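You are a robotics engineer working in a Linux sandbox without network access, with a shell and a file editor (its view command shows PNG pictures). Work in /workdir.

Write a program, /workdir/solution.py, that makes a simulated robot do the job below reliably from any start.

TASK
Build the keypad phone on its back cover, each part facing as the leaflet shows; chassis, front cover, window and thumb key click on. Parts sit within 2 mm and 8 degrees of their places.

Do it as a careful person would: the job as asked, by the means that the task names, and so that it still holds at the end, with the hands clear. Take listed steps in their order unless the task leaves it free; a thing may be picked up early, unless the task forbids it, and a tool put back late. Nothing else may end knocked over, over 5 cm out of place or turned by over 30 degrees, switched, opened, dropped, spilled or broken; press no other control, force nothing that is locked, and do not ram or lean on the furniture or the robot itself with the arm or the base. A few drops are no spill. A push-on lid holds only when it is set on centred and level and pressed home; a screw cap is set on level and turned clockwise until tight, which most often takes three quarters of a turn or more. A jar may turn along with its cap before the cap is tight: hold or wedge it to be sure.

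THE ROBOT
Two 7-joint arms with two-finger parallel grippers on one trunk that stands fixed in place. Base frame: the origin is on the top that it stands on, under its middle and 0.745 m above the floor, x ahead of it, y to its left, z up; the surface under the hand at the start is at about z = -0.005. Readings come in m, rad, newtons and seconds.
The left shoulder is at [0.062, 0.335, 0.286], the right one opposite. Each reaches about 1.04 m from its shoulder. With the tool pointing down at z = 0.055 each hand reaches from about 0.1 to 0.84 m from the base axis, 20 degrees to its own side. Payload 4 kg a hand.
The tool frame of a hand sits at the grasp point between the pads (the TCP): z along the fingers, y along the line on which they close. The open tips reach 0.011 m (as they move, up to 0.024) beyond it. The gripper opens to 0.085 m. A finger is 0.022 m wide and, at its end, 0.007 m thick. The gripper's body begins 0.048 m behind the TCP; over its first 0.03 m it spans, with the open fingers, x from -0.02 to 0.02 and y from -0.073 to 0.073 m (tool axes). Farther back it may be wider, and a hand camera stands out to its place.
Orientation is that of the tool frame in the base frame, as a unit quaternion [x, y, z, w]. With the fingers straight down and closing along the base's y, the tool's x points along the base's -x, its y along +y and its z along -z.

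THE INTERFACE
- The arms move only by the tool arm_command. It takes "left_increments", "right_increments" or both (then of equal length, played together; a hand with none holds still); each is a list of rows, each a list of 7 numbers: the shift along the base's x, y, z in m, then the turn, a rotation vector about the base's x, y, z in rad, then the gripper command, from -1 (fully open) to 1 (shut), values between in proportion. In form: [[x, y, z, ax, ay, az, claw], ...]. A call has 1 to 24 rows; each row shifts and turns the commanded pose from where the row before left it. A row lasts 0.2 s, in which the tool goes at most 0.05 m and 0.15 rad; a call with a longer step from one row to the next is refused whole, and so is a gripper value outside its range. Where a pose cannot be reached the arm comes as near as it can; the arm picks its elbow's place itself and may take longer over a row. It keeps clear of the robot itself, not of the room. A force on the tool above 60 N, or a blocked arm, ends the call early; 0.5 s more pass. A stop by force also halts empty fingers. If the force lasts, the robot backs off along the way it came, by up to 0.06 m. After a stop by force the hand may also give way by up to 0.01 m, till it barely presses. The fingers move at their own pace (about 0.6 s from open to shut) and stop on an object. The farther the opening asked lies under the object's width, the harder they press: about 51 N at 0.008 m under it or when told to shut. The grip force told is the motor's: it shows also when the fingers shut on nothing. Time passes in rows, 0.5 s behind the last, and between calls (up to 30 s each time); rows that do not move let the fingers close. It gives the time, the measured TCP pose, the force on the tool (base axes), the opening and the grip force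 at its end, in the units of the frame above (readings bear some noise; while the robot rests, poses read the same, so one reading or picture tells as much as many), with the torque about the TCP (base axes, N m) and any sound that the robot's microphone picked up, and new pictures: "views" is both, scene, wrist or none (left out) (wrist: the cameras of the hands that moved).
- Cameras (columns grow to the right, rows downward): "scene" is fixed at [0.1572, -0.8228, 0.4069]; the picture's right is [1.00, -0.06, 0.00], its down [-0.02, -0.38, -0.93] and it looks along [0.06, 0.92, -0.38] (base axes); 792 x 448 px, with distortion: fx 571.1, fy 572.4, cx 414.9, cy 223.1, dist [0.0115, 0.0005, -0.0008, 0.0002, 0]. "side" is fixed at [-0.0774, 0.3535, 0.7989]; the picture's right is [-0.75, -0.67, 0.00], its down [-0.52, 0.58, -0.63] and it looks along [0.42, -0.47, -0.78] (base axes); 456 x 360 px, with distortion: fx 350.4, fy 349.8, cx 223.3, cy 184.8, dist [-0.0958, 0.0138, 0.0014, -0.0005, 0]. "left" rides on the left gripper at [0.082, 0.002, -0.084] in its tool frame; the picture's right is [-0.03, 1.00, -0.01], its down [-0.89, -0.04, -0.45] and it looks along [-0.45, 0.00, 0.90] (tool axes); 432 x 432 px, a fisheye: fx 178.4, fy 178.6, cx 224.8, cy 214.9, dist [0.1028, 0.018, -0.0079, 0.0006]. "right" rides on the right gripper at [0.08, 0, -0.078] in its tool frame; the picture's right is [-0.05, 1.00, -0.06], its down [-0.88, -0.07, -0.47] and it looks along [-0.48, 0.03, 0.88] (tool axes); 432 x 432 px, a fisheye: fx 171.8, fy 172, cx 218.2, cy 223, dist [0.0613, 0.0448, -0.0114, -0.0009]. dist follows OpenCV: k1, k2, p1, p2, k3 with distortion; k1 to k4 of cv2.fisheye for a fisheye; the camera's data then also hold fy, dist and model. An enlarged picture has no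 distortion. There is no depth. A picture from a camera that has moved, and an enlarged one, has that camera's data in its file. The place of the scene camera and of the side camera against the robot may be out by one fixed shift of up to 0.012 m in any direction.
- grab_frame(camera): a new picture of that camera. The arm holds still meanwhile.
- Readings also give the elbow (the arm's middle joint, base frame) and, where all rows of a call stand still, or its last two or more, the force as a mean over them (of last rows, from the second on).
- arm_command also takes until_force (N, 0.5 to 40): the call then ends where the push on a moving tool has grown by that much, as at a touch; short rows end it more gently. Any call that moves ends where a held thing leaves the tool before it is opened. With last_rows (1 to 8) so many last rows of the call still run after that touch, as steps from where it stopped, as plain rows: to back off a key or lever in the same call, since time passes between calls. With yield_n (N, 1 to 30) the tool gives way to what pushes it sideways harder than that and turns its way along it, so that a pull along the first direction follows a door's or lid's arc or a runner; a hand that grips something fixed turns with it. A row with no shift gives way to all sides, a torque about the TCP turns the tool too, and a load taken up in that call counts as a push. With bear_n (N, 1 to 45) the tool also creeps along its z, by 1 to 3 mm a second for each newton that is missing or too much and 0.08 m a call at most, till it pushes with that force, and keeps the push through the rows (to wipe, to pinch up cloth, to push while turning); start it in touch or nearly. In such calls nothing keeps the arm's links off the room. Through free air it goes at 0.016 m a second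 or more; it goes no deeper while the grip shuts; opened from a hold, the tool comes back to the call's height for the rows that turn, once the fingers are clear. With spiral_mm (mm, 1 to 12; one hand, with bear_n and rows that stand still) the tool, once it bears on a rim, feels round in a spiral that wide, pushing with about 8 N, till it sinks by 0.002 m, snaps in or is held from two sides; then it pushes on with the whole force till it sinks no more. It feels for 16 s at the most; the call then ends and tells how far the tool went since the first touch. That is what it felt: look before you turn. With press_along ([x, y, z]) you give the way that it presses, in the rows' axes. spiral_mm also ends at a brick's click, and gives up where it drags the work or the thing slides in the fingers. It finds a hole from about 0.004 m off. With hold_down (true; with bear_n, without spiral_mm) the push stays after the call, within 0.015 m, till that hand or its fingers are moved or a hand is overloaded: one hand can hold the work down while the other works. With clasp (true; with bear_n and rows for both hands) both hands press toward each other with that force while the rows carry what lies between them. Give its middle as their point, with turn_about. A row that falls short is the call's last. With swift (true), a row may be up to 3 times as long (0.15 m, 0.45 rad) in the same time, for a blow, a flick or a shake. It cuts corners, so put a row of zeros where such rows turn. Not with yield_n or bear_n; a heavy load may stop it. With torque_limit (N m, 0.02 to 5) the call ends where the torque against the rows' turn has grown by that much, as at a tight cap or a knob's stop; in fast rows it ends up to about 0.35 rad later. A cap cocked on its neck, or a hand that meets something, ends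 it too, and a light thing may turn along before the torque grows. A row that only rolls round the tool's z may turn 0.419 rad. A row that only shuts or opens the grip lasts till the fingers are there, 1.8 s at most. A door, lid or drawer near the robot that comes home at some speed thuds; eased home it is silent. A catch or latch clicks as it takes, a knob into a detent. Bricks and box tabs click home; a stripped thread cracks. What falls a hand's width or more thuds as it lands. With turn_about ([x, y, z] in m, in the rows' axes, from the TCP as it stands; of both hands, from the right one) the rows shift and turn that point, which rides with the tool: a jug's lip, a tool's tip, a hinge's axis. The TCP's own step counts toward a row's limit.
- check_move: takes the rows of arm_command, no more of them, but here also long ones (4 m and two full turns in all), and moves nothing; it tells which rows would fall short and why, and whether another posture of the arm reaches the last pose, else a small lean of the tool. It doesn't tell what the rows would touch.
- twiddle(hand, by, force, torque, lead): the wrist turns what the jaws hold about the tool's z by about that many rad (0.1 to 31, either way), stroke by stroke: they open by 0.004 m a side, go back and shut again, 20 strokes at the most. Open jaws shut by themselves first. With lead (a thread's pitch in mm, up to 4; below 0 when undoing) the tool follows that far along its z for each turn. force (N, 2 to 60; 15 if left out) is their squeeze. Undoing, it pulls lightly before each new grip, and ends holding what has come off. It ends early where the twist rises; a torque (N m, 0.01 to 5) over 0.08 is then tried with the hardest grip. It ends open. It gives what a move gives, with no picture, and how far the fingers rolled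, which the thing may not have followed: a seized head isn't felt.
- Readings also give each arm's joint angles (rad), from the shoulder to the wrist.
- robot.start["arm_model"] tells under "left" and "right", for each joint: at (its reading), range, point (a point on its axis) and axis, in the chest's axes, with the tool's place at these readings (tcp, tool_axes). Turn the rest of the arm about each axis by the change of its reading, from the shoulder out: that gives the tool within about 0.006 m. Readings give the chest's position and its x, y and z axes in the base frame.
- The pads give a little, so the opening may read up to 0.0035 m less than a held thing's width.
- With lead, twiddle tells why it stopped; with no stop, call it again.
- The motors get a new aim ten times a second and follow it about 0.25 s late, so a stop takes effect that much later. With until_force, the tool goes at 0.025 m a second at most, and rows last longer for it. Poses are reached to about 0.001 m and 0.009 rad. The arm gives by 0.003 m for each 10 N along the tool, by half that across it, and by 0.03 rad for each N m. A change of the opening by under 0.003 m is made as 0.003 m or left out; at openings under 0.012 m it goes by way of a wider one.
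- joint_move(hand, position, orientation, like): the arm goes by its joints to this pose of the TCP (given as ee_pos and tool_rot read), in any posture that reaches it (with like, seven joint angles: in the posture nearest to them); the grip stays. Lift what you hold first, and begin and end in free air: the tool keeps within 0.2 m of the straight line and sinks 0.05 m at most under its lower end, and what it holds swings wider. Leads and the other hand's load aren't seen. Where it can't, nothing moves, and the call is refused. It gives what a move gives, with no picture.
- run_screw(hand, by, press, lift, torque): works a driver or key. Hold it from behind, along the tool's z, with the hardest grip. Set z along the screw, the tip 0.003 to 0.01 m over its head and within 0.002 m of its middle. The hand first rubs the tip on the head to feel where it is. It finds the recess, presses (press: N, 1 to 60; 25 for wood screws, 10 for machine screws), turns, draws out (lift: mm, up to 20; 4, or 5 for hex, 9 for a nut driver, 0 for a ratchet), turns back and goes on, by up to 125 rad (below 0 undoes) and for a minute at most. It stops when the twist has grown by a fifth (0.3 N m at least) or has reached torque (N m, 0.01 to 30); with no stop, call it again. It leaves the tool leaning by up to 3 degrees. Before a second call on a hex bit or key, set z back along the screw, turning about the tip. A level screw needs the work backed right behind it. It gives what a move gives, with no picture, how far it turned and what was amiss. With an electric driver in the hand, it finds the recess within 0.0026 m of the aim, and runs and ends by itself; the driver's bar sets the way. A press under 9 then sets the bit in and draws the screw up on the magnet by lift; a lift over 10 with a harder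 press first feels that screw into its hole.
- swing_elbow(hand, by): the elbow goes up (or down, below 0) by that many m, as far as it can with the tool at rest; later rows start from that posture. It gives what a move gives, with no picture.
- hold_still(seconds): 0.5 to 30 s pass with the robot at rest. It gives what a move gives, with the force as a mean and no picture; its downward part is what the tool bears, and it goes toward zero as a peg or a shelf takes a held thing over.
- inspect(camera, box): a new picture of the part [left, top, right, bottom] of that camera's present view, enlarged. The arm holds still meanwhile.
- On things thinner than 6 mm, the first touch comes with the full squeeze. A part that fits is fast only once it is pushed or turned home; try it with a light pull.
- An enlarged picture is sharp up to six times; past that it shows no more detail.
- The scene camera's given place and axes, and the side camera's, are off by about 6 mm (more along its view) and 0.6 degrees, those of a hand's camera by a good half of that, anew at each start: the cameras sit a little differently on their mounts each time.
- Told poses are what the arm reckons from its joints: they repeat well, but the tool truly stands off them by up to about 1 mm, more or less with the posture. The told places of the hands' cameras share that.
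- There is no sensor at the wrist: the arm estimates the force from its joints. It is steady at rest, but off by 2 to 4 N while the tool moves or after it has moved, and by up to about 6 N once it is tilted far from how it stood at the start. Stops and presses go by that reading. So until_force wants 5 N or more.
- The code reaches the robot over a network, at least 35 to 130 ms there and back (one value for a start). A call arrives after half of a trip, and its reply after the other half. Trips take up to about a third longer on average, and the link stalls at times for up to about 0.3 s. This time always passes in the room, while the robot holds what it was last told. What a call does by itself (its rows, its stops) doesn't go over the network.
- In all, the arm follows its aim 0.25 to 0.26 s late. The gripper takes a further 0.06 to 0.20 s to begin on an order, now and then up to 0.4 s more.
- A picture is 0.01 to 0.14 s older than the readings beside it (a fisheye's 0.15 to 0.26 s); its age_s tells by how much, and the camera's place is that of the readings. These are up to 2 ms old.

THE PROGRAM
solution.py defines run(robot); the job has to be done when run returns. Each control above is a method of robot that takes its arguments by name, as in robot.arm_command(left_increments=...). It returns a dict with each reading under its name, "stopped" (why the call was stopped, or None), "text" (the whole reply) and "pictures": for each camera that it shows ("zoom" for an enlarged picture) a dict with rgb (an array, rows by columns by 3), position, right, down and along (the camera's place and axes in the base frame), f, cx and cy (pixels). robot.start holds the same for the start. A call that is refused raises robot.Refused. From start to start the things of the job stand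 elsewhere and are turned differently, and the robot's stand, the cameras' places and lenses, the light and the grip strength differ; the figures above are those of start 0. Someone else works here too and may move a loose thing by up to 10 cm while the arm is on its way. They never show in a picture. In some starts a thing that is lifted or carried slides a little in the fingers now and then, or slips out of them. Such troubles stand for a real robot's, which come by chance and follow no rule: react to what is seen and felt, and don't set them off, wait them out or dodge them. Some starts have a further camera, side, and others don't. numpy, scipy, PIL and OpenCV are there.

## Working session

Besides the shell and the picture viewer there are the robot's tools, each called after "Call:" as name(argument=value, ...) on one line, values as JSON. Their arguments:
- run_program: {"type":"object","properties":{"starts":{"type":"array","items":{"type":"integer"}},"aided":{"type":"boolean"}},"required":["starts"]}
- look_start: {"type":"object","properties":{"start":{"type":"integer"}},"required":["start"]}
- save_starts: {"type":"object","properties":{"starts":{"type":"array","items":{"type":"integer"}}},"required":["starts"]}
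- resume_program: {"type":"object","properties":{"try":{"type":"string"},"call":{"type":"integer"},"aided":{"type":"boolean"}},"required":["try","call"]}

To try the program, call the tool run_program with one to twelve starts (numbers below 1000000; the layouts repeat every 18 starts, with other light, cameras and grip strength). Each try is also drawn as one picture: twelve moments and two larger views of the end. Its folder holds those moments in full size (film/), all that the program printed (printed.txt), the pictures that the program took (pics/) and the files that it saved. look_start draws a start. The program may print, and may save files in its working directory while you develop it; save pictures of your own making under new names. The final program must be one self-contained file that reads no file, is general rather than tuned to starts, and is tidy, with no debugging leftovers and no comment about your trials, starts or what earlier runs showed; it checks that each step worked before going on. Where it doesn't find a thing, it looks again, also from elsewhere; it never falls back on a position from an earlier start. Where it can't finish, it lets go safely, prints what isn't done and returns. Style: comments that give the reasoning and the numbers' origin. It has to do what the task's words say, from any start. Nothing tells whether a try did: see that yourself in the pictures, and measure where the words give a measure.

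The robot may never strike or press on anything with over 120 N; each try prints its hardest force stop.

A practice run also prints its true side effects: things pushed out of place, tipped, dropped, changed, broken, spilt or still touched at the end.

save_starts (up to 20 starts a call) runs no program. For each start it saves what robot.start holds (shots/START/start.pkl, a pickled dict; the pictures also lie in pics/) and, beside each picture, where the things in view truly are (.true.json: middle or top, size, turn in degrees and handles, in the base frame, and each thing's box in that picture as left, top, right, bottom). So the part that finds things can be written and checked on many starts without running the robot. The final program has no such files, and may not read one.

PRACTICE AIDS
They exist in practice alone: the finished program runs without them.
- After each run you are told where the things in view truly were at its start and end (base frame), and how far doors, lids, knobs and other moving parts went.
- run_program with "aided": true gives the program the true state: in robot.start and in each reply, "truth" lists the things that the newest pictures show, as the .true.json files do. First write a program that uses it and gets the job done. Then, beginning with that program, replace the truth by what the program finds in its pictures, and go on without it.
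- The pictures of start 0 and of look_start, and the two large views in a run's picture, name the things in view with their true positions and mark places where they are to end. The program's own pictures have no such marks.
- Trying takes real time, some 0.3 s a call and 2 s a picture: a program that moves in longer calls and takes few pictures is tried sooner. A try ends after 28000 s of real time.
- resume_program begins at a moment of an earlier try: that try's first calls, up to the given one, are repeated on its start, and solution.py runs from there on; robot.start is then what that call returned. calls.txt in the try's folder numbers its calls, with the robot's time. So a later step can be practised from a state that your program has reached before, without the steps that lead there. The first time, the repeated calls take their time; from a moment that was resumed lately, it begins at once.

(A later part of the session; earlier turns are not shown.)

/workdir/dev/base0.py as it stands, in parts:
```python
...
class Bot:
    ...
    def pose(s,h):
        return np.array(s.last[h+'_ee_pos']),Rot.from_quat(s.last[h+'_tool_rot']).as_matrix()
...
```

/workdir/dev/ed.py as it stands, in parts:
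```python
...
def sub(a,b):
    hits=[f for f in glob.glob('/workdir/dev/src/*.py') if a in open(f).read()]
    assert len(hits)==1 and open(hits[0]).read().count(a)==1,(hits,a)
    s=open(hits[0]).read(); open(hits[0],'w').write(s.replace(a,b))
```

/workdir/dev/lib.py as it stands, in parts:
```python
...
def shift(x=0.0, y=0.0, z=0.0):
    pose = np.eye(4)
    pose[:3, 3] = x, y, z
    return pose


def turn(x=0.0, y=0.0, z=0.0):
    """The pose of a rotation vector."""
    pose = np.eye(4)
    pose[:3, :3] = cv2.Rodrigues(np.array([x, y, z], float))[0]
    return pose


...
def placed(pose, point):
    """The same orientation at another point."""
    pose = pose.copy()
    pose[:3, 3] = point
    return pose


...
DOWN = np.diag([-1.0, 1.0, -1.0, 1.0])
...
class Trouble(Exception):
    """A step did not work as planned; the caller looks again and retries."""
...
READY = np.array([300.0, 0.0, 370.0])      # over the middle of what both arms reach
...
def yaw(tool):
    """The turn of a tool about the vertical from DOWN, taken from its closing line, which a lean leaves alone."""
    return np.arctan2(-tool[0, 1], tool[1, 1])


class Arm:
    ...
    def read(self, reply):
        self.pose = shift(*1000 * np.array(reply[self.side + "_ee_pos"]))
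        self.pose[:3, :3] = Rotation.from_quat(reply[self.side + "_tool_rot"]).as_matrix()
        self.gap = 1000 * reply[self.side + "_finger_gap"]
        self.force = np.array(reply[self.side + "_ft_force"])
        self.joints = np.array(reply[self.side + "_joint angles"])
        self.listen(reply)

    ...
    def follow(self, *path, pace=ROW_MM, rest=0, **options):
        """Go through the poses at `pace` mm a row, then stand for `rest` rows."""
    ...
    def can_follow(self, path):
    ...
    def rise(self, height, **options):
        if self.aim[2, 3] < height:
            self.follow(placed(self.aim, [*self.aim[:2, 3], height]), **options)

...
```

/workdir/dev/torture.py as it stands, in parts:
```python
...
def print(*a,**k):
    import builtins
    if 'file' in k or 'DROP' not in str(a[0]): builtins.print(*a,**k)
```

```bash
cd /workdir && cat dev/src/35_spot.py dev/src/40_calibrate.py
```

```text
# ------------------------------------------------------------------ spotting parts

def overhead(views, low, high, z, pitch):
    """Join pictures taken from one place into a single one that looks straight down.

    It shows the rectangle low..high of the plane at height z, at `pitch` mm a pixel.
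    What the hand hides or no picture holds is black and marked as not `seen`.
    """
    eye = views[0].pose[:3, 3]
    columns, rows = np.round((np.asarray(high) - low) / pitch).astype(int)
    view = View({"rgb": np.zeros((rows, columns, 3)), "f": (eye[2] - z) / pitch, "position": eye / 1000,
                 "cx": (eye[0] - low[0]) / pitch, "cy": (high[1] - eye[1]) / pitch,
                 "right": (1, 0, 0), "down": (0, -1, 0), "along": (0, 0, -1)})
    view.tool, view.gap, view.pitch = views[0].tool, views[0].gap, pitch
    view.spots = np.stack(np.broadcast_arrays(
        low[0] + pitch * np.arange(columns), high[1] - pitch * np.arange(rows)[:, None], z), axis=-1)
    view.seen = np.zeros((rows, columns), bool)
    for source in views:
        pixels = source.project(view.spots)
        inside = source.covers(pixels, 1)
        smooth = cv2.GaussianBlur(source.rgb, (0, 0), 0.35 * source.focal[0] / view.focal[0])
        view.rgb[inside] = sample(smooth, pixels)[inside]
        view.seen |= inside
    coarse = view.spots[::4, ::4]
    free = np.isinf(cast(hand_things(view), eye, unit(coarse - eye).reshape(-1, 3)).depth)
    view.seen &= np.kron(free.reshape(coarse.shape[:2]), np.ones((4, 4), bool))[:rows, :columns]
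    view.rgb[~view.seen] = 0
    return view


def tone(rgb):
    """Log brightness and two log colour ratios, each in units of its usual scatter."""
    mix = np.array([[1 / 3, 1 / 3, 1 / 3], [1, -1, 0], [0.5, 0.5, -1]]).T / (0.25, 0.1, 0.15)
    rgb = np.asarray(rgb, np.float32)
    # The offset keeps the weakest channel of a strong colour, which varies most, from ruling the ratios.
    return np.log(rgb + 10 + 0.12 * np.ptp(rgb, axis=-1, keepdims=True)) @ mix.astype(np.float32)


def resemblance(tones, material):
    """From 0 to 1. The lamp's sheen pales plastic and brightens metal."""
    colour = PALETTE[material]
    looks = [np.hypot(colour, sheen * colour.max()) for sheen in (0, 0.25, 0.5)] + GLARE.get(MATERIALS[material], [])
    return 1 / (1 + np.min([((tones - tone(look)) ** 2).sum(-1) for look in looks], axis=0) / 6)


def stencils(materials, band):
    """For each material in a map of materials: +1 spread over it, -1 over a band round it, by its weight."""
    masks = {m: (materials == m).astype(np.float32) for m in np.unique(materials)
             if MATERIALS[m] not in ("ground", "clear", "unseen")}
    total = sum(np.sqrt(mask.sum()) for mask in masks.values())
    for material, mask in masks.items():
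        around = cv2.dilate(mask, cv2.getStructuringElement(cv2.MORPH_ELLIPSE, (2 * band + 1,) * 2)) - mask
        yield material, (mask / mask.sum() - around / around.sum()) * np.sqrt(mask.sum()) / total


def grain(image, faint):
    """The direction of an image's edges as two maps (cosine and sine of twice the angle), fading below the slope `faint`."""
    dx, dy = (cv2.Sobel(image, -1, *order).reshape(*image.shape[:2], -1) / 8 for order in ((1, 0), (0, 1)))
    return np.stack([dx * dx - dy * dy, 2 * dx * dy]).sum(-1) / ((dx * dx + dy * dy).sum(-1) + faint ** 2)


def spot(view, shape, lying, period, count):
    """The poses, with their scores, at which a part matches an overhead picture best.

    lying: the turn that lays it on a face; period: the yaw in degrees after which it looks the same.
    """
    step = max(1, int(round(min(shape.radius / 12, 2) / view.pitch)))
    pitch = step * view.pitch
    tones = tone(cv2.GaussianBlur(view.rgb, (0, 0), 0.3 * step)[::step, ::step])
    seen = view.seen[::step, ::step].astype(np.uint8)
    lying = lying @ shift(*-shape.middle)
    lying = shift(z=-np.percentile(apply(lying, shape.points)[:, 2], 75)) @ lying
    # The pattern is drawn three times finer than the picture, then turned and averaged down.
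    half = int(shape.radius / pitch) + 4
    xs, ys = np.meshgrid(*[np.arange(-3 * half - 1, 3 * half + 2) * pitch / 3] * 2)
    origins = np.stack([xs, -ys, 50 + 0 * xs], axis=-1).reshape(-1, 3)
    top = cast([(shape, lying)], origins, np.tile((0.0, 0, -1), (len(origins), 1))).material.reshape(xs.shape)

    def turned(pattern, yaw):
        pattern = cv2.warpAffine(pattern, cv2.getRotationMatrix2D((3 * half + 1,) * 2, yaw, 1), xs.shape,
                                 borderMode=cv2.BORDER_REPLICATE)
        return cv2.resize(pattern, (2 * half + 1,) * 2, interpolation=cv2.INTER_AREA)

    # Colours and edges count alike: glare, or a mat of the part's own hue, leaves only the edges.
    colours = [(resemblance(tones, material) * seen, 9 * stencil) for material, stencil in stencils(top, 6)]
    edges = [cv2.GaussianBlur(layer, (0, 0), 0.7) * cv2.erode(seen, np.ones((5, 5))) for layer in grain(tones, 0.2)]
    drawing = tone(PALETTE[top])
    yaws = np.arange(0, period or 1, 7.5)
    scores = np.zeros((len(yaws), *seen.shape), np.float32)
    for score, yaw in zip(scores, yaws):
        lines = grain(turned(drawing, yaw), 1.0)
        layers = [*((alike, turned(stencil, yaw)) for alike, stencil in colours), *zip(edges, lines / np.hypot(*lines).sum())]
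        score += sum(cv2.filter2D(layer, -1, pattern) for layer, pattern in layers) / 2
    best, found = scores.max(0) * cv2.erode(seen, np.ones((int(20 / pitch),) * 2)), []
    for _ in range(count):
        row, column = np.unravel_index(best.argmax(), best.shape)
        if best[row, column] <= 0:
            break
        yaw = np.radians(yaws[scores[:, row, column].argmax()])
        found.append((best[row, column], shift(*view.spots[row * step, column * step]) @ turn(z=yaw) @ lying))
        cv2.circle(best, (int(column), int(row)), int(shape.body.w / 2 / pitch) + 1, 0, -1)
    return found


def likeness(view, shape, pose, others=()):
    """From 0 to 1: how far the picture shows the shape's colours where its top faces should be."""
    pixels = view.project(apply(pose, shape.points))
    pixels = np.stack(np.meshgrid(*np.linspace(pixels.min(0), pixels.max(0), 60).T), axis=-1).reshape(-1, 2)
    hits = cast([(shape, pose), *others, *hand_things(view)], view.pose[:3, 3], view.rays(pixels))
    colours = sample(view.rgb, pixels)
    shown = view.covers(pixels) & (hits.face >= 0) & (hits.face < 99) & (hits.upright == (abs(pose[2, 2]) < 0.5))
    masks = {m: shown & (hits.material == m) for m in np.unique(hits.material[shown]) if MATERIALS[m] != "clear"}
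    if not masks:
        return 0.0
    alike = [resemblance(tone(np.median(colours[mask], axis=0)), material) for material, mask in masks.items()]
    return float(np.exp(np.average(np.log(alike), weights=[mask.sum() ** 0.25 for mask in masks.values()])))


def ways_to_lie(name):
    """(turn, period) for each outline that a lying part may show. Only the small parts tumble when they fall."""
    ways = [(np.eye(4), PARTS[name].period)]
    if name in ("camera", "earpiece", "speaker"):
        ways += [(turn(x=np.pi), PARTS[name].period), (turn(x=np.pi / 2), 360)]
    if name == "buzzer":
        ways += [(turn(x=np.pi / 2), 180)]
    if name == "earpiece":
        ways += [(turn(y=np.pi / 2), 180)]
    return ways


def search(view, name, shape, count):
    """Likely poses of a part in an overhead picture, as (score, pose), judged by pattern, edges and colours."""
    found = []
    for k, (lying, period) in enumerate(ways_to_lie(name)):
        for score, pose in spot(view, shape, lying, period, count if k == 0 else 3):
            pose, share = fit([view], shape, pose, [2, 2, 5, 0.03, 0.03, 0.08], radius=3)
            # The plain other faces are easily mistaken, and seldom up.
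            found.append((np.sqrt(score * share * likeness(view, shape, pose)) * (0.7 if k else 1), pose))
    return found


def judge(views, shape, pose, leeway, others=(), radius=2.5):
    """Fit a pose and rate it by edges and colours: (score, pose). Glare may spoil the colours of one picture."""
    pose, share = fit(views, shape, pose, leeway, others, radius)
    return share * max(likeness(view, shape, pose, others) for view in views), pose


def best_of(scored):
    return max(scored, key=lambda item: item[0], default=(0.0, None))


def pin_down(views, name, shape, guess, radius):
    """The score and exact pose of a part within `radius` of a guess, from close pictures."""
    leeway = [2, 2, 2, 0.1, 0.1, 0.08]
    point, guesses = apply(guess, shape.middle), [guess]
    for view in views:
        flat = overhead([view], point[:2] - radius, point[:2] + radius, point[2] + shape.height / 2, 0.5)
        guesses += [pose for way in ways_to_lie(name) for _, pose in spot(flat, shape, *way, 2)]
    fits = [judge(views, shape, align(views, shape, guess, (6, 6, 14))[0], leeway) for guess in guesses]
    # A plain underside has fewer edges to miss, so it has to win clearly.
    score, pose = max(fits, key=lambda item: item[0] * (0.75 if item[1][2, 2] < -0.5 else 1), default=(0.0, None))
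    if pose is None:
        return score, pose
    middle = shift(*apply(pose, shape.middle))

    def level(pose):
        up = pose[:3, np.argmax(np.abs(pose[2, :3]))]
        axis = np.cross(up * np.sign(up[2]), (0, 0, 1))
        return middle @ turn(*unit(axis) * np.arcsin(norm(axis))) @ inv(middle) @ pose

    def best_turn(pose, leeway):
        """Parts that are nearly square or nearly symmetric also match a quarter or half turn off."""
        turns = [pose @ turn(z=np.radians(angle)) for angle in range(0, PARTS[name].period or 1, 90)]
        return best_of(judge(views, shape, align(views, shape, turned, (4, 4, 8))[0], leeway) for turned in turns)

    flat_score, flat = best_turn(level(pose), [2, 2, 2, 0.003, 0.003, 0.08])
    if flat_score < max(0.5, 0.93 * score):
        # It may lean on its block or on the phone: try slopes of 14, 29 and 43 degrees all round.
        slopes = [middle @ turn(*axis) @ inv(middle) @ flat for angle in (0.25, 0.5, 0.75) for axis in ring(0, angle)]
        slopes = sorted((align(views, shape, slope, (4, 4, 6)) for slope in slopes), key=lambda item: -item[1])
        score, pose = best_of([(score, pose), *(judge(views, shape, slope, leeway) for slope, _ in slopes[:4])])
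        score, pose = best_of([(score, pose), best_turn(pose, leeway)])
    return (flat_score, flat) if flat_score >= 0.9 * score else (score, pose)


def convincing(name, shape, score, pose, guess):
    """Whether a match is clearly the part. True ones score about 0.6; blocks and keys pass for small parts at up to 0.4."""
    tumbled, expected = tilt(pose) > 0.9, tilt(guess) > 0.9
    if shape.round and abs(pose[2, 2]) < 0.7 and expected:      # a disc on its rim mirrors the mat and shows few edges
        return score > 0.25
    if name == "camera" and tumbled and not expected:      # an empty block looks just like its underside
        return False
    return score > (0.42 if shape.small and name != "earpiece" else 0.32)


def mismatch(views, shape, pose):
    """How far the hues on all of a shape's faces are from those in the pictures."""
    misses = []
    for view in views:
        pixels = view.project(apply(pose, shape.points))
        pixels = np.stack(np.meshgrid(*np.linspace(pixels.min(0), pixels.max(0), 60).T), axis=-1).reshape(-1, 2)
        hits = cast([(shape, pose)], view.pose[:3, 3], view.rays(pixels))
        miss = norm((tone(sample(view.rgb, pixels)) - tone(PALETTE[hits.material]))[:, 1:])
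        misses.extend(miss[hits.face >= 0])
    return np.mean(misses)


def right_way_round(views, name, shape, pose, scale):
    """The pose as it is, or with top and underside swapped. A part on its side has to be pictured from both of them."""
    on_side = abs(pose[2, 2]) < 0.7 and shape.small
    if not on_side and name not in TELLTALES:
        return pose
    steepest = np.eye(3)[np.argmax(np.abs(pose[2, :2]))]
    ways = [pose, pose @ shift(z=shape.body.z0 + shape.body.z1) @ turn(*np.pi * steepest)]
    if on_side:
        ways = [fit(views, shape, way, [1, 1, 1, 0.003, 0.003, 0.05])[0] for way in ways]
    if name not in TELLTALES:
        note(" sides", [mismatch(views, shape, way) for way in ways])  #DEV
        return min(ways, key=lambda way: mismatch(views, shape, way))
    telltale = Shape([TELLTALES[name]], scale)
    ways.sort(key=lambda way: apply(way, telltale.height * UP)[2])
    under, over = (fit(views, telltale, way, [0.7] * 3 + [0.01] * 3, radius=1.5)[1] for way in ways)
    note(" telltale %.2f %.2f" % (under, over))  #DEV
    # In sight, most of its rim is found; lying underneath, next to none.
    return ways[over > (under if on_side else 0.25)]


def held_pose(view, shape, hold, others):
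    """Where a part sits in the fingers now: (score, pose in the tool frame, whether it has slid).

    The pads leave it free only to shift along their faces and to swing about the closing line.
    """
    pose = view.tool @ hold
    still, score = fit([view], shape, pose, [0.3, 0.3, 0.2, 0.004, 0.008, 0.004], others, 1.2, view.tool)
    middle = placed(view.tool, apply(pose, shape.middle))
    swung = [middle @ turn(y=angle) @ inv(middle) @ pose for angle in np.linspace(-0.3, 0.3, 7)]
    swung = sorted((align([view], shape, guess, (8, 0, 4), others, view.tool) for guess in swung), key=lambda item: -item[1])
    slid_score, slid = best_of(fit([view], shape, guess, [1, 0.3, 1, 0.004, 0.05, 0.004], others, 2, view.tool)[::-1]
                               for guess, _ in swung[:3])
    moved = norm(view.project(apply(slid, shape.points)) - view.project(apply(still, shape.points))).max()
    moved *= norm(middle[:3, 3] - view.pose[:3, 3]) / view.focal[0]
    note("  held %.2f" % score, six(inv(middle) @ still @ inv(pose) @ middle), "slid %.2f %.1f" % (slid_score, moved), six(inv(middle) @ slid @ inv(pose) @ middle))  #DEV
    # Edges of the phone behind it can pass for the part's, so a slide has to win clearly and keep the hues.
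    clearly = slid_score > max((2 if shape.small else 1.3) * score, 0.45)
    if clearly and moved > 1 and mismatch([view], shape, slid) < mismatch([view], shape, still) + 0.2:
        return slid_score, inv(view.tool) @ slid, True
    return score, inv(view.tool) @ still, False


def mat_like(rgb, mat):
    """Where colours have the hue of the mat, which shadows deepen a little; blocks and table are grey."""
    hue = tone(mat)[1:]
    return norm(tone(rgb)[..., 1:] - 1.15 * hue) < 0.65 * norm(hue)


# ------------------------------------------------------------------ calibration

def pads_in(views):
    """Each view with each finger that it shows."""
    return [(view, pose) for view in views for _, pose in hand_things(view)[:2]
            if view.covers(view.project(apply(pose, FINGER_SHAPE.middle)))]


def rough_camera_fix(views):
    """Where the camera sits on its bracket, from pictures of the finger pads taken in one pose."""
    camera_fix = np.eye(4)
    for reach in (14, 4):
        moved, _ = best_shift([Edges(view, FINGER_SHAPE, pose) for view, pose in pads_in(views)], [reach] * 3)
        camera_fix = camera_fix @ shift(*-moved @ views[0].told[:3, :3])
        for view in views:
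            view.pose = view.told @ camera_fix
    return camera_fix


def white_balance(views):
    """Gains that take out the colour cast of camera and lamp, judged by the grey sides of the pads."""
    strip = [(FINGER[0].x, y, FINGER[0].z1) for y in np.arange(8, 35, 0.5)]
    grey = np.median([sample(view.rgb, view.project(apply(pose, strip))) for view, pose in pads_in(views)], axis=(0, 1))
    gains = RGB["pad"] / np.maximum(grey, 1)
    return np.clip(gains / gains.mean(), 0.7, 1.4)


def calibrate(finger_views, cover_views, camera_fix, cover, scale):
    """Solve for the camera's true mounting together with the back cover's pose and size.

    The pads tie the camera to the tool; the cover, seen from several places, gives the
    camera's aim and the scale. Also returns the least share of edges that fitted.
    """
    count = len(cover_views)
    firmness = 1 / np.r_[[5] * 3, [0.01] * 3, [5] * 3, 0.003, 0.003, 0.05, 0.03, [0.25] * 3 * count]
    # Turning about the fingertips keeps the rough fit of the pads while the aim is searched.
    tips = shift(*apply(inv(finger_views[0].told @ camera_fix) @ finger_views[0].tool, (0, 0, 0)))

    def unpack(x):
        return camera_fix @ tips @ nudge(x) @ inv(tips), cover @ nudge(x[6:]), scale * (1 + x[12])

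    x = np.zeros(len(firmness))
    pads = pads_in(finger_views)
    spread = np.r_[[0.3] * 3, [0.004] * 3, [0.5] * 3, 0, 0, 0.005, 0.005, [0] * 3 * count]
    for reach, blur, seeds in ((2.5, 0.7, 12), (1.2, 0.3, 1), (0.6, 0.15, 1)):
        fix, pose, size = unpack(x)
        for view in finger_views + cover_views:
            view.pose = view.told @ fix
        shape, stops = Shape(SHAPES["back cover"], size), (Shape(STOPS, size), pose)
        edges = [Edges(view, FINGER_SHAPE, pad) for view, pad in pads]
        edges += [Edges(view, shape, pose, [stops, *hand_things(view)]) for view in cover_views]

        def place(x, size=size):
            fix, pose, new_size = unpack(x)
            grown = pose @ np.diag([*[new_size / size] * 3, 1])
            return [inv(view.told @ fix) @ pad for view, pad in pads] + [
                inv(view.told @ fix) @ shift(*drift) @ grown for view, drift in zip(cover_views, x[13:].reshape(-1, 3))]

        x, shares = settle([e.search(reach) for e in edges], place, x, spread, firmness, blur, seeds)
    return *unpack(x), shares
```

```bash
cd /workdir && cat dev/tr.sh; dev/tr.sh 036_start115 258 282 j | cut -c1-230
```

```text
#!/bin/bash
# tr.sh RUN from to [j]  : trace lines (j keeps joints)
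awk -v a=$2 -v b=$3 '$1>=a && $1<=b' /workdir/runs/$1/trace.txt | sed -E "s/(left|right) joints allow.*//; s/ +/ /g; s/\[ /[/g; s/-?0\. /0 /g; s/-?0\.\]/0]/g; s/ t [0-9.]+//" | if [ -z "$4" ]; then sed 's/| \[[^]]*\]//'; else cat; fi | cut -c1-190
258 arm l 3 [0 0 -1.] [0 0 0] 19.3 -> [333. 130.6 27.4] [-3.7 -5.3 11.2] 19.9 1.9 | [1.52 0.78 0.59 2.28 0.48 0.27 0.96] 
259 arm l 3 [0 0 -1.] [0 0 0] 19.3 -> [333.2 130.5 27.1] [-4.6 -6.6 13.5] 19.9 3.1 | [1.53 0.78 0.59 2.28 0.48 0.27 0.96] 
260 arm l 4 [0 0 0] [0 0 0] 8.3 -> [330.3 132.7 28.2] [-10.2 -4.3 17.5] 11.5 43.5 | [1.53 0.78 0.59 2.29 0.48 0.28 0.96] 
261 arm l 2 [0 0 6.7] [0 0 0] 8.3 -> [332.3 133. 29.5] [-5.4 -3.3 1.8] 11.5 43.9 | [1.52 0.77 0.58 2.28 0.48 0.29 0.97] 
262 arm l 3 [0 0 23.4] [0 0 0] 8.3 -> [333.6 133. 52.9] [-2.7 -1.4 -1.8] 11.5 43.5 | [1.52 0.69 0.58 2.28 0.49 0.36 0.99] 
263 swi l 1 [0 0 0] [0 0 0] 42.5 -> [333.4 133.2 52.4] [-2.2 -2.3 -1. ] 11.5 43.7 | [1.29 0.64 0.27 2.27 0.87 0.49 0.6 ] left hand out of reach, approached as far as the arm can: row 1
265 arm l 24 [-48.9 1.4 4.8] [-33.2 -15.4 155.1] 8.3 -> [284.8 135.1 57.2] [-1.7 -1.6 -1.5] 11.5 43.5 | [1.61 0.57 0.75 2.5 -0.66 0.08 -0.53] 
266 arm l 22 [-40.6 6.2 -28.3] [29.5 -11.6 113.6] 8.3 -> [244.5 141.7 28.8] [-0.6 -1.8 -3.1] 11.5 43.8 | [1.35 1.3 0.87 1.57 -0.47 1.64 -2.46] 
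267 arm l 4 [0 0 -6.] [0 0 0] 8.3 -> [244.6 141.5 22.8] [-0.7 -1.2 -2.4] 11.5 43.6 | [1.35 1.31 0.87 1.56 -0.48 1.63 -2.46] 
268 arm l 2 [0 0 -2.] [0 0 0] 8.3 -> [244.5 141.6 21.5] [-0.9 -1.2 0.3] 11.5 43.2 | [1.35 1.31 0.87 1.56 -0.48 1.63 -2.46] 
269 arm l 2 [0 0 -2.] [0 0 0] 8.3 -> [244.6 141.5 21.4] [-1. -1.1 6.5] 11.5 43.6 | [1.35 1.32 0.87 1.56 -0.48 1.63 -2.46] 
270 arm l 2 [0 0 2.] [0 0 0] 8.3 -> [244.6 141.6 21.4] [-0.9 -1.3 1.7] 11.5 43.1 | [1.35 1.32 0.87 1.56 -0.48 1.63 -2.46] 
271 arm l 4 [0 0 0] [0 0 0] 15.3 -> [244.4 141.3 21.5] [-2.7 -1.6 1.2] 14.7 0.0 | [1.35 1.31 0.87 1.56 -0.48 1.63 -2.46] 
272 arm l 4 [4. -5.4 12.3] [0 0 0] 15.3 -> [248.9 135.5 33.4] [-0.8 -1.7 -4.1] 15.0 0.0 | [1.35 1.29 0.88 1.54 -0.47 1.66 -2.46] 
276 joi l 1 [0 0 0] [0 0 0] 42.5 -> [272.5 92.5 27.5] [-0.5 -4.4 4.4] 15.0 0.2 | [1.21 1.01 0.44 1.6 -0.18 1.31 -1.42] stops so far: 1, the hardest at 64 N stopped (left hand): the force on 
```

```bash
cd /workdir && grep -n "" runs/036_start115/log.txt | sed -n '/aside \[243.97/,/== speaker/p' | cut -c1-250 | awk 'NR<=22 || NR>105' | head -60; dev/tr.sh 036_start115 276 362 j | cut -c1-200
```

```text
93: aside [243.97 140.81  19.83] -53.94392427090088 [ 1.35  1.3   0.87  1.57 -0.47  1.64 -2.46]
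94:  lower [0.63 0.69 1.57] behind 2.6 [-1.  -1.1  6.5] gap 11.5 @269
95:== camera t=560 @272
96:   no way left [248.49 136.25 380.  ] [-53.75  57.53] left hand would fall short: row 2 (row 2: joint 6 at its end (1 is at the shoulder); short by 0.083 m and 0.0 
97:   no way left [263.94  95.38 380.  ] [-53.75  57.53] left hand would fall short: row 2 (row 2: joint 6 at its end (1 is at the shoulder); short by 0.108 m and 0.0 
98:   no way left [279.39  54.5  380.  ] [-53.75  57.53] left hand would fall short: row 2 (row 2: joint 6 at its end (1 is at the shoulder); short by 0.134 m and 0.0 
99:   !! None stopped (left hand): the force on the tool passed its limit at 64 N (the readings are from after the stop); the commanded pose is now the measured one [272.5  92.5  27.5] [-0.5 -4.4  4.4]
100:TROUBLE camera it found no way there; nothing moved @277
101:== camera t=565 @277
102:   no way right [264.85 221.98  82.09] [6.06 0.  ] right hand would fall short: row 4, 5, 6, 7, 8, 9, 10 (row 4: the arm would meet the other arm; short by 0.014
103:   no way right [264.85 221.98  82.09] [6.06 0.  ] right hand would fall short: row 11, 12, 13, 14 (row 11: the arm would meet the other arm; short by 0.112 m an
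104:   no way right [276.46 112.59  82.09] [6.06 0.  ] right hand would fall short: row 5, 6, 7, 8, 9, 10 (row 5: the arm would meet the other arm; short by 0.043 m 
105:   no way right [276.46 112.59  82.09] [6.06 0.  ] right hand would fall short: row 11, 12, 13, 14 (row 11: the arm would meet the other arm; short by 0.114 m an
106:   no way right [196.23  99.65  82.09] [-173.94    0.  ] right hand would fall short: row 5, 6, 7, 8, 9, 10 (row 5: the arm would meet the other arm; short by 0.05 m a
107:   no way right [196.23  99.65  82.09] [-173.94    0.  ] right hand would fall short: row 6, 7, 8, 9, 10, 11, 12, 13, 14 (row 6: the arm would meet the other arm; shor
108:   no way right [290.84 196.63  82.09] [-23.94   0.  ] right hand would fall short: row 5, 6, 7, 8, 9, 10 (row 5: the arm would meet the other arm; short by 0.09 m a
109:   no way right [290.84 196.63  82.09] [-23.94   0.  ] right hand would fall short: row 11, 12, 13, 14 (row 11: the arm would meet the other arm; short by 0.15 m and
110:   no way right [229.68 230.94  82.09] [36.06  0.  ] right hand would fall short: row 4, 5, 6, 7, 8, 9, 10 (row 4: the arm would meet the other arm; short by 0.016
111:   no way right [229.68 230.94  82.09] [36.06  0.  ] right hand would fall short: row 11, 12, 13, 14 (row 11: the arm would meet the other arm; short by 0.137 m an
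112:   no way right [215.96 161.48  82.09] [6.06 0.  ] right hand would fall short: row 5, 6, 7, 8, 9, 10 (row 5: the arm would meet the other arm; short by 0.067 m 
113:   no way right [215.96 161.48  82.09] [6.06 0.  ] right hand would fall short: row 11, 12, 13, 14 (row 11: the arm would meet the other arm; short by 0.11 m and
114:   no way right [184.63 209.04  82.09] [-173.94    0.  ] right hand would fall short: row 4, 5, 6, 7, 8, 9, 10 (row 4: the arm would meet the other arm; short by 0.021
198:   elbow [ 1.98  0.76  1.44  2.4   2.12 -0.93 -3.05] [ 1.98  0.76  1.44  2.4   2.12 -0.93 -3.05] [-0.  0.  0.  0.  0. -0.]
199:   elbow [ 1.22  0.44  0.56  2.26  2.68 -0.55 -0.4 ] [ 1.07  0.42  0.37  2.26  2.83 -0.51 -0.56] [ 0.1  0.   0.1  0.  -0.   0. ]
200: look camera [236.89 149.7    2.85] 0.64 [236.8 149.7  -0.5  -0.    0.   34.8] #28
201:   elbow [ 1.96  0.76  1.4   2.36  2.13 -0.93 -3.06] [ 1.96  0.76  1.4   2.36  2.13 -0.93 -3.06] [ 0.  0.  0. -0. -0.  0.]
202: grasp 1.6 seat room 4 hold [-7.46 -0.   26.69] yaw,lean [34.79 10.01]
203:   servo 2 [-0.8 -0.  -0. ] [-0.  0.  0.] [-0.5   0.29  0.48] [ 1.05  0.53  0.59  2.45  2.17 -0.54 -0.2 ]
204:  there 0.68 [ 0.1  0.3  0.  -0.   0.   0. ] #30
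205:  grip 11.2 of 11.3 [ 0.   0.4 -0.1  0.  -0.3  0.1] [-1.1 -0.9 -1.6] @422
206:   elbow [ 1.07  0.5   0.62  2.44  2.23 -0.56 -0.26] [ 0.95  0.47  0.46  2.44  2.32 -0.49 -0.36] [ 0.2  0.7  0.2 -0.2  0.1  0.1]
207:  held 0.51 [-0.2 -0.3 -0.  -0.  -0.  -0. ] slid 0.73 0.7 [-0.6  0.1  0.1  0.  -3.5  0. ]
208:  phone 0.27 [-1.4  0.3  0.   0.   0.   0.1] #32
209:  held 0.48 [-0.  0. -0. -0. -0.  0.] slid 0.45 2.9 [ -2.1   0.    0.4   0.  -18.1   0. ]
210:  lower [-0.65  0.06  0.21] behind 3.5 [-3.3  1.3  8.5] gap 11.2 @436
211:  lower end [-0.55  0.06  0.31] [-2.5  0.5  4.4] @437
212:   elbow [ 1.11  0.5   0.56  2.12  2.69 -0.64 -0.34] [ 0.96  0.47  0.36  2.11  2.85 -0.61 -0.5 ] [-0.   0.1 -0.  -0.   0.   0. ]
213:  look phone 0.66 [ 1.1 -0.7  0.  -0.   0.   0.7] #34
214:   off camera 0.52 [ 0.   0.1  0.2 -0.1  0.3  0.1] [0.17 0.26]
215:== speaker t=725 @447
276 joi l 1 [0 0 0] [0 0 0] 42.5 -> [272.5 92.5 27.5] [-0.5 -4.4 4.4] 15.0 0.2 | [1.21 1.01 0.44 1.6 -0.18 1.31 -1.42] stops so far: 1, the hardest at 64 N stopped (left hand): the force on 
359 joi r 1 [0 0 0] [0 0 0] 42.5 -> [219.7 -388. 500.1] [0.6 -0.9 -0.2] 80.1 0.1 | [-0.39 -0.29 -0.02 1.47 -0.01 1.97 2.12] stops so far: 1, the hardest at 64 N
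```

```bash
cd /workdir && ls runs/036_start102 | head -20; ls runs | tail -22; cat dev/_e.py | head -5; cat dev/ed.py; cat dev/summ.py
```

```text
calls.txt
film
film.png
log.txt
meta.pkl
pics
printed.txt
solution.py
trace.txt
029_start42
029_start44
029_start45
029_start48
034_start102
034_start118
034_start120
034_start128
034_start129
034_start159
034_start177
034_start179
035_start102
035_start129
035_start138
035_start40
036_start102
036_start104
036_start106
036_start110
036_start115
036_start117
from ed import sub
sub('''self.awkwardness(goal) + 0.5 * abs(spin), goal))''','''self.awkwardness(goal) + (0.5 + 4 * seems_symmetric(name)) * abs(spin), goal))''')
sub('''        # A part that only looks symmetric is best turned no more than it has to be.
        care = 1.0 if 0 < PARTS[name].period < 360 else 0.05
''','''        care = 1.0 if seems_symmetric(name) else 0.05
import glob
def sub(a,b):
    hits=[f for f in glob.glob('/workdir/dev/src/*.py') if a in open(f).read()]
    assert len(hits)==1 and open(hits[0]).read().count(a)==1,(hits,a)
    s=open(hits[0]).read(); open(hits[0],'w').write(s.replace(a,b))
import sys,glob,re
num=lambda s:[float(x) for x in re.findall(r'(?<![#\w])-?\d+\.?\d*',s)]
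for d in sorted(glob.glob('/workdir/runs/%s*'%sys.argv[1])):
    print('###',d.split('/')[-1]); part=''; nw=0; pressed=False
    for l in open(d+'/log.txt'):
        l=re.sub(r' +',' ',l.strip()); w=l.split(); n=num(l); bad=False
        if l.startswith('=='):
            if nw: print(' ',part,': no way x',nw)
            part=l[3:].split(' t=')[0]; nw=0
        elif l.startswith('no way'): nw+=1
        elif w[0]=='cover': bad=min(n[13:21])<.35
        elif w[0]=='spot': bad=len(n)<3 or n[0]<.1; l=l[:60]
        elif l.startswith('look phone'): bad=n[0]<.35 or max(map(abs,n[1:4]))>1.8
        elif w[0]=='look': bad=n[3]<.44; l=l[:75]
        elif w[0]=='grasp': bad=n[0]>7 or w[2]!='seat'
        elif w[0]=='there': bad=n[0]<.3 or max(map(abs,n[1:4]))>1
        elif w[0]=='grip': bad=abs(n[0]-n[1])>.8 or max(map(abs,n[2:5]))>1.5
        elif w[0]=='held': bad=n[0]<.24 or (n[7]>(1.8 if part in('camera','speaker','earpiece','buzzer','thumb key') else 1.25)*n[0] and n[8]>.5) or max(map(abs,n[1:4]))>.9
        elif w[0]=='phone': bad=n[0]<.3 or max(map(abs,n[1:4]))>1.4
        elif w[0]=='lower': bad=w[1]!='end' and (max(abs(n[0]),abs(n[1]))>1.4 or n[2]>{'chassis':1.7,'front cover':1.7,'window':3.4,'thumb key':1.7,'camera':2.4,'speaker':3.2,'earpiece':2.2,'buzzer':2.2}.get(part,1.1) or n[2]<-1.4)
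        elif w[0]=='off': bad=n[0]<.3 or n[-2]>1.35 or n[-1]>(9 if w[1]=='window' else 1.45)
        elif w[0]=='press': bad=w[-1]!='True' or n[5]>45
        elif w[0]=='telltale': bad=.19<n[1]<.5
        elif w[0]=='!!': bad=w[1]!='snap'; l=l[:110]
        elif w[0]=='TROUBLE': bad=True; l=l[:80]
        elif w[0] not in('ARM','mat','servo'): bad=True
        if bad: print(' ',part,':',l[:150].replace('-0. ','0 ').replace(' 0. ',' 0 '))
    print('  snaps',open(d+'/log.txt').read().count('!! snap'),l)
```

```bash
cd /workdir && sed -n '/== speaker/,/== battery/p' runs/036_start110/log.txt | grep -v "elbow\|telltale\|spot\|^mat" | cut -c1-140 | head -50
```

```text
== speaker t=437 @209
 look speaker [379.94 150.03   3.7 ] 0.88 [379.7 152.2  -0.3  -0.   -0.   -0. ] #16
 grasp 0.4 seat room 4 hold [ 0.    0.   24.44] yaw,lean [-120.      0.03]
  there 0.66 [-0.3  0.1 -0.   0.  -0.   0. ] #18
  grip 19.2 of 19.3 [ 0.8 -1.5  0.1  0.2 -0.1  0.3] [-6.6  0.1 -1. ] @221
TROUBLE speaker DROP [ 0. 19. 54.] @225
== speaker t=455 @225
 look speaker [300.79  11.04   4.21] 0.58 [294.6  -1.9   3.9  12.1  -8.4   0.1] #19
 look speaker [294.14  -2.58   7.16] 0.67 [294.9  -1.8   3.6  11.9  -8.7   0.1] #20
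 grasp 0.7 seat room 4 hold [ 4.    0.   24.44] yaw,lean [74.43 14.74]
  there 0.75 [-0.6  0.9 -0.1  0.1  0.1  0.6] #22
  grip 16.8 of 19.3 [-0.5  1.3 -2.8 -0.  -0.3  0.2] [-7.  -1.7 14.3] @250
TROUBLE speaker the fingers closed to 16.8 mm instead of 19.3 @251
== speaker t=486 @251
 look speaker [294.4   -2.46   4.21] 0.66 [295.4  -1.6   3.5  13.4  -5.    0. ] #23
 grasp 2.3 seat room 4 hold [ 0.    0.   24.44] yaw,lean [74.85 14.29]
   servo 2 [-0.72  0.    0.  ] [ 0. -0. -0.] [-0.24 -0.2  -0.51] [ 1.38  0.63  0.69  2.28 -1.39  0.49 -1.35]
  there 0.83 [-0.5  0.3 -0.   0.   0.   0.2] #25
  grip 16.8 of 19.3 [ 0.3 -2.3 -3.2 -0.1 -0.2  0. ] [-2.3 -5.7 17.6] @274
TROUBLE speaker the fingers closed to 16.8 mm instead of 19.3 @275
== speaker t=519 @275
 look speaker [295.16  -2.38   4.21] 0.62 [297.   -1.6   4.2  14.4  -5.1   0. ] #26
 grasp 0.7 seat room 4 hold [ 4.    0.   24.44] yaw,lean [74.86 15.26]
  there 0.84 [-0.5  0.1  0.   0.   0.   0.1] #28
  grip 16.0 of 19.3 [ 0.1 -4.7 -2.4  0.6  0.2  0.2] [ 1.4 -6.  14.9] @297
TROUBLE speaker the fingers closed to 16.0 mm instead of 19.3 @298
== speaker t=551 @298
 look speaker [296.75  -2.38   4.21] 0.80 [305.6   5.9   4.7   0.   -0.    0. ] #29
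 look speaker [305.59   5.88   8.  ] 0.83 [305.6   5.9   5.    0.   -0.    0. ] #30
 grasp 0.0 seat room 4 hold [ 0.    0.   24.44] yaw,lean [0.   0.01]
  there 0.54 [-0.6  0.2 -0.  -0.   0.   0. ] #32
  grip 18.8 of 19.3 [-0.4 -0.2 -0.6  0.   0.  -0.1] [-0.9  0.1  1.9] @320
  held 0.58 [ 0.6 -0.2  0.2 -0.  -0.2 -0. ] slid 0.69 0.3 [-0.7 -0.1  1.9 -0.  -2.6 -0. ]
  phone 0.78 [ 0.3 -0.2 -0.   0.  -0.   1.4] #34
  held 0.58 [ 0.  -0.   0.1 -0.  -0.  -0. ] slid 0.59 0.5 [-0.4  0.   0.4  0.  -2.3  0. ]
  lower [-0.3   0.01  1.7 ] behind 5.2 [-4.4 -2.9 12.5] gap 18.8 @332
  lower end [-0.3   0.01  1.8 ] [-3.1 -1.   4. ] @333
  look phone 0.64 [-0.1 -0.1 -0.2  0.   0.  -0.1] #36
   off speaker 0.60 [ 0.1  0.8 -0.3  3.6 -0.8  0. ] [0.81 0.31]
   off camera 0.58 [ 0.1 -0.2  0.1 -0.1 -0.2  0.1] [0.26 0.18]
== battery t=598 @342
```

```bash
cd /workdir && cat > dev/_e.py <<'EOF'
from ed import sub
sub('''    def swing(self, pose, joints):
        """Go by the joints, which also puts the arm into a known posture.

        The tool may stray and sink 50 mm on the way, so it starts well over the leaflet's top at 290 mm.
        """
        for inward in (0, 0.3, 0.6):      # stretched out, the arm cannot rise straight up
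            x, y = self.aim[:2, 3] + inward * (READY[:2] - self.aim[:2, 3])
            path = [shift(z=40) @ self.aim, placed(self.aim, (x, y, 380))]
            if self.aim[2, 3] < 340 and self.can_follow(path):
                self.follow(*path)
        self.read(self.robot.joint_move(
            hand=self.side, position=(pose[:3, 3] / 1000).tolist(),
            orientation=Rotation.from_matrix(pose[:3, :3]).as_quat().tolist(), like=joints))
        self.aim = self.pose
''','''    def climb(self):
        """Get well over the leaflet's top at 290 mm, or as high as may be.

        Stretched out or leaning, the arm cannot rise straight up; it then comes inward or rights the hand.
        """
        for height, inward, upright in itertools.product((380, 240, 380), (0, 0.3, 0.6), (False, True)):
            x, y = self.aim[:2, 3] + inward * (READY[:2] - self.aim[:2, 3])
            attitude = turn(z=yaw(self.aim)) @ DOWN if upright else self.aim
            path = [shift(z=40) @ self.aim, placed(attitude, (x, y, height))]
            if self.aim[2, 3] < height - 40 and self.can_follow(path):
                self.follow(*path)
        self.rise(200)

    def swing(self, pose, joints):
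        """Go by the joints, which also puts the arm into a known posture. The tool may stray and sink on the way."""
        self.climb()
        reply = self.robot.joint_move(hand=self.side, position=(pose[:3, 3] / 1000).tolist(),
                                      orientation=Rotation.from_matrix(pose[:3, :3]).as_quat().tolist(), like=joints)
        self.read(reply)
        self.aim = self.pose
        if reply["stopped"]:
            raise Trouble(reply["stopped"])
''')
EOF
dev/py dev/_e.py; grep -h " joi " runs/03*/trace.txt runs/029*/trace.txt | sed -E 's/.*\| \[[^]]*\]//' | sort | uniq -c | sort -rn | head
```

```text
    354  
      7  hardest press of base, trunk or arm so far: 63 N stops so far: 7
      5  stops so far: 1, the hardest at 64 N
      1  stops so far: 1, the hardest at 64 N stopped (left hand): the force on the tool passed its limit at 64 N (the readings are from after the stop); the commanded pose is now the measured one
      1  hardest press of base, trunk or arm so far: 63 N stops so far: 3
```

View /workdir/runs/036_start102/film.png

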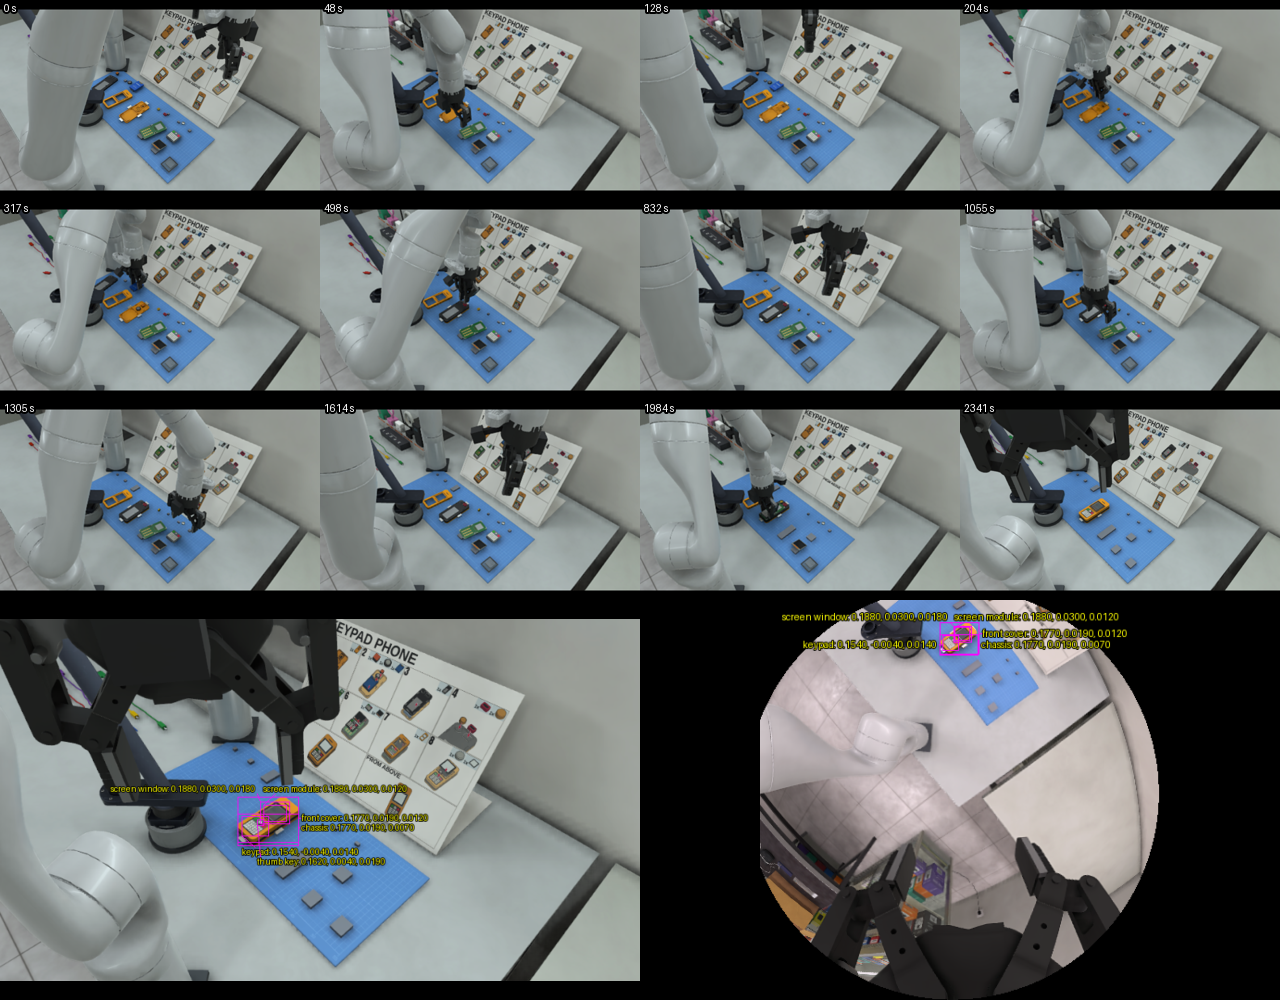

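```bash
cd /workdir && cat > dev/final.py <<'EOF'
import glob,re,ast,sys
text=''.join(open(f).read() for f in sorted(glob.glob('/workdir/dev/src/*.py')))
text=''.join(l for l in text.splitlines(True) if not l.rstrip().endswith('#DEV')).rstrip('\n')+'\n'
out=sys.argv[1] if len(sys.argv)>1 else '/tmp/final.py'
open(out,'w').write(text)
tree=ast.parse(text)
for i,l in enumerate(text.splitlines(),1):
    if len(l)>120: print('LONG',i,len(l),l)
    if l!=l.rstrip(): print('TRAIL',i)
words=re.findall(r'\w+',re.sub(r'#.*','',re.sub(r'""".*?"""','',text,flags=re.S)))
import collections,builtins
c=collections.Counter(words)
defs=set()
for n in ast.walk(tree):
    if isinstance(n,(ast.FunctionDef,ast.ClassDef)): defs.add(n.name)
    if isinstance(n,ast.Name) and isinstance(n.ctx,ast.Store): defs.add(n.id)
    if isinstance(n,ast.arg): defs.add(n.arg)
    if isinstance(n,ast.ExceptHandler) and n.name: defs.add(n.name)
    if isinstance(n,ast.alias): defs.add((n.asname or n.name).split('.')[0])
print('once',[d for d in defs if c[d]<2])
print('undefined',{n.id for n in ast.walk(tree) if isinstance(n,ast.Name) and n.id not in defs and not hasattr(builtins,n.id)})
st={n.attr for n in ast.walk(tree) if isinstance(n,ast.Attribute) and isinstance(n.ctx,ast.Store)}
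ld={n.attr for n in ast.walk(tree) if isinstance(n,ast.Attribute) and isinstance(n.ctx,ast.Load)}
print('attr never read',st-ld)
for f in ast.walk(tree):
    if isinstance(f,ast.FunctionDef):
        s={n.id for n in ast.walk(f) if isinstance(n,ast.Name) and isinstance(n.ctx,ast.Store)}|{a.arg for a in f.args.args}
        l={n.id for n in ast.walk(f) if isinstance(n,ast.Name) and isinstance(n.ctx,ast.Load)}
        if s-l-{'_','self'}: print('unused in',f.name,s-l-{'_','self'})
print(len(text.splitlines()),'lines')
EOF
python3 dev/final.py
```

```text
LONG 416 122         """How well the edges meet the picture's at each shift up to `radius` mm, as a function of the shift in pixels."""
LONG 427 129             votes += slopes[v:v + 2 * reach + 1, u:u + 2 * reach + 1] @ np.outer(across, trust * step).astype(np.float32).ravel()
LONG 438 124         slope = cv2.filter2D(profile, -1, np.array([[-0.1, -0.4, -0.5, 0, 0.5, 0.4, 0.1]]), borderType=cv2.BORDER_REPLICATE)
LONG 590 125     """The direction of an image's edges as two maps (cosine and sine of twice the angle), fading below the slope `faint`."""
LONG 625 126         layers = [*((alike, turned(stencil, yaw)) for alike, stencil in colours), *zip(edges, lines / np.hypot(*lines).sum())]
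LONG 720 124     """Whether a match is clearly the part. True ones score about 0.6; blocks and keys pass for small parts at up to 0.4."""
LONG 768 125     swung = sorted((align([view], shape, guess, (8, 0, 4), others, view.tool) for guess in swung), key=lambda item: -item[1])
LONG 855 121 FACES = [np.eye(4), turn(x=np.pi), *(turn(*angle * axis) for axis in np.eye(3)[:2] for angle in (-np.pi / 2, np.pi / 2))]
LONG 873 125     return np.array([(x, side * (width / 2 + y), tip_reach(width) - up) for x, y, up in tips + brackets for side in (-1, 1)])
LONG 992 126         """Follow a path in free air. Rows are relative, so counting on from the measured pose keeps errors from adding up."""
LONG 1337 123             _, labels, sizes, _ = cv2.connectedComponentsWithStats(cv2.morphologyEx(bare, cv2.MORPH_OPEN, np.ones((7, 7))))
LONG 1390 126         """The exact pose of a loose part, and close pictures of it. If it is not where it was, the bench is searched anew."""
LONG 1451 121             heights = np.maximum(heights, 50 - cast(phone, above, np.tile(-UP, (len(above), 1))).depth.reshape(xs.shape))
LONG 1486 121         return sorted(((self.awkwardness(tool, arm) + care * abs(wrap(yaw(tool) - yaw(start))), tool) for tool in tools),
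LONG 1507 122             # If the robot stands askew, one shoulder is near the wall behind the leaflet and its elbow can swing into it.
LONG 1509 128             return self.options(name, pose, arm)[0].cost + 0.8 * (arm is not self.arm) + 8 * self.refusals[arm] + 0.07 * forward
LONG 1516 134         tops = [self.floor + max(self.built.height, 22), *(apply(pose, other.points)[:, 2].max() for other, pose in self.loose(name))]
LONG 1524 126         """Bring the open fingers down beside a part. If the ground stops them early they bear on it, so as not to ride up."""
LONG 1598 121         """Lay the held part on a free spot of the mat: level and the right way round, or tipped toward its underside."""
LONG 1608 127             attitude = (self.phone if abs(top[2]) > 0.5 else self.axes @ turn(z=np.pi - np.arctan2(top[1], top[0]))) @ attitude
LONG 1612 122         costs = np.maximum(need - room, 0) + 0.01 * norm(spots - self.phone[:2, 3]) + 0.005 * norm(spots - arm.aim[:2, 3])
LONG 1616 132             lowest = min(apply(tool @ grasp.hold, shape.points)[:, 2].min(), apply(tool, finger_points(grasp.width, 2))[:, 2].min())
LONG 1620 121                 options.append((costs[k] + self.awkwardness(goal) + (0.5 + 4 * seems_symmetric(name)) * abs(spin), goal))
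LONG 1682 122         spot = self.seat(name) @ shift(*off_centre) @ shift(*self.scale * np.array(PARTS[name].press) + tip_reach(0) * UP)
LONG 1703 121         phone, share = fit(views, assembly(on_phone, self.scale), self.phone, [1, 1, 0.2, 0.002, 0.002, 0.025], radius=3)
LONG 1737 125             # A seat's lead-in is 1.1 mm wide and its lips are at least 1.8 mm high; short of a click, parts stand 1 mm high.
once ['run']
undefined set()
attr never read {'materials'}
unused in spot {'score'}
1820 lines
```

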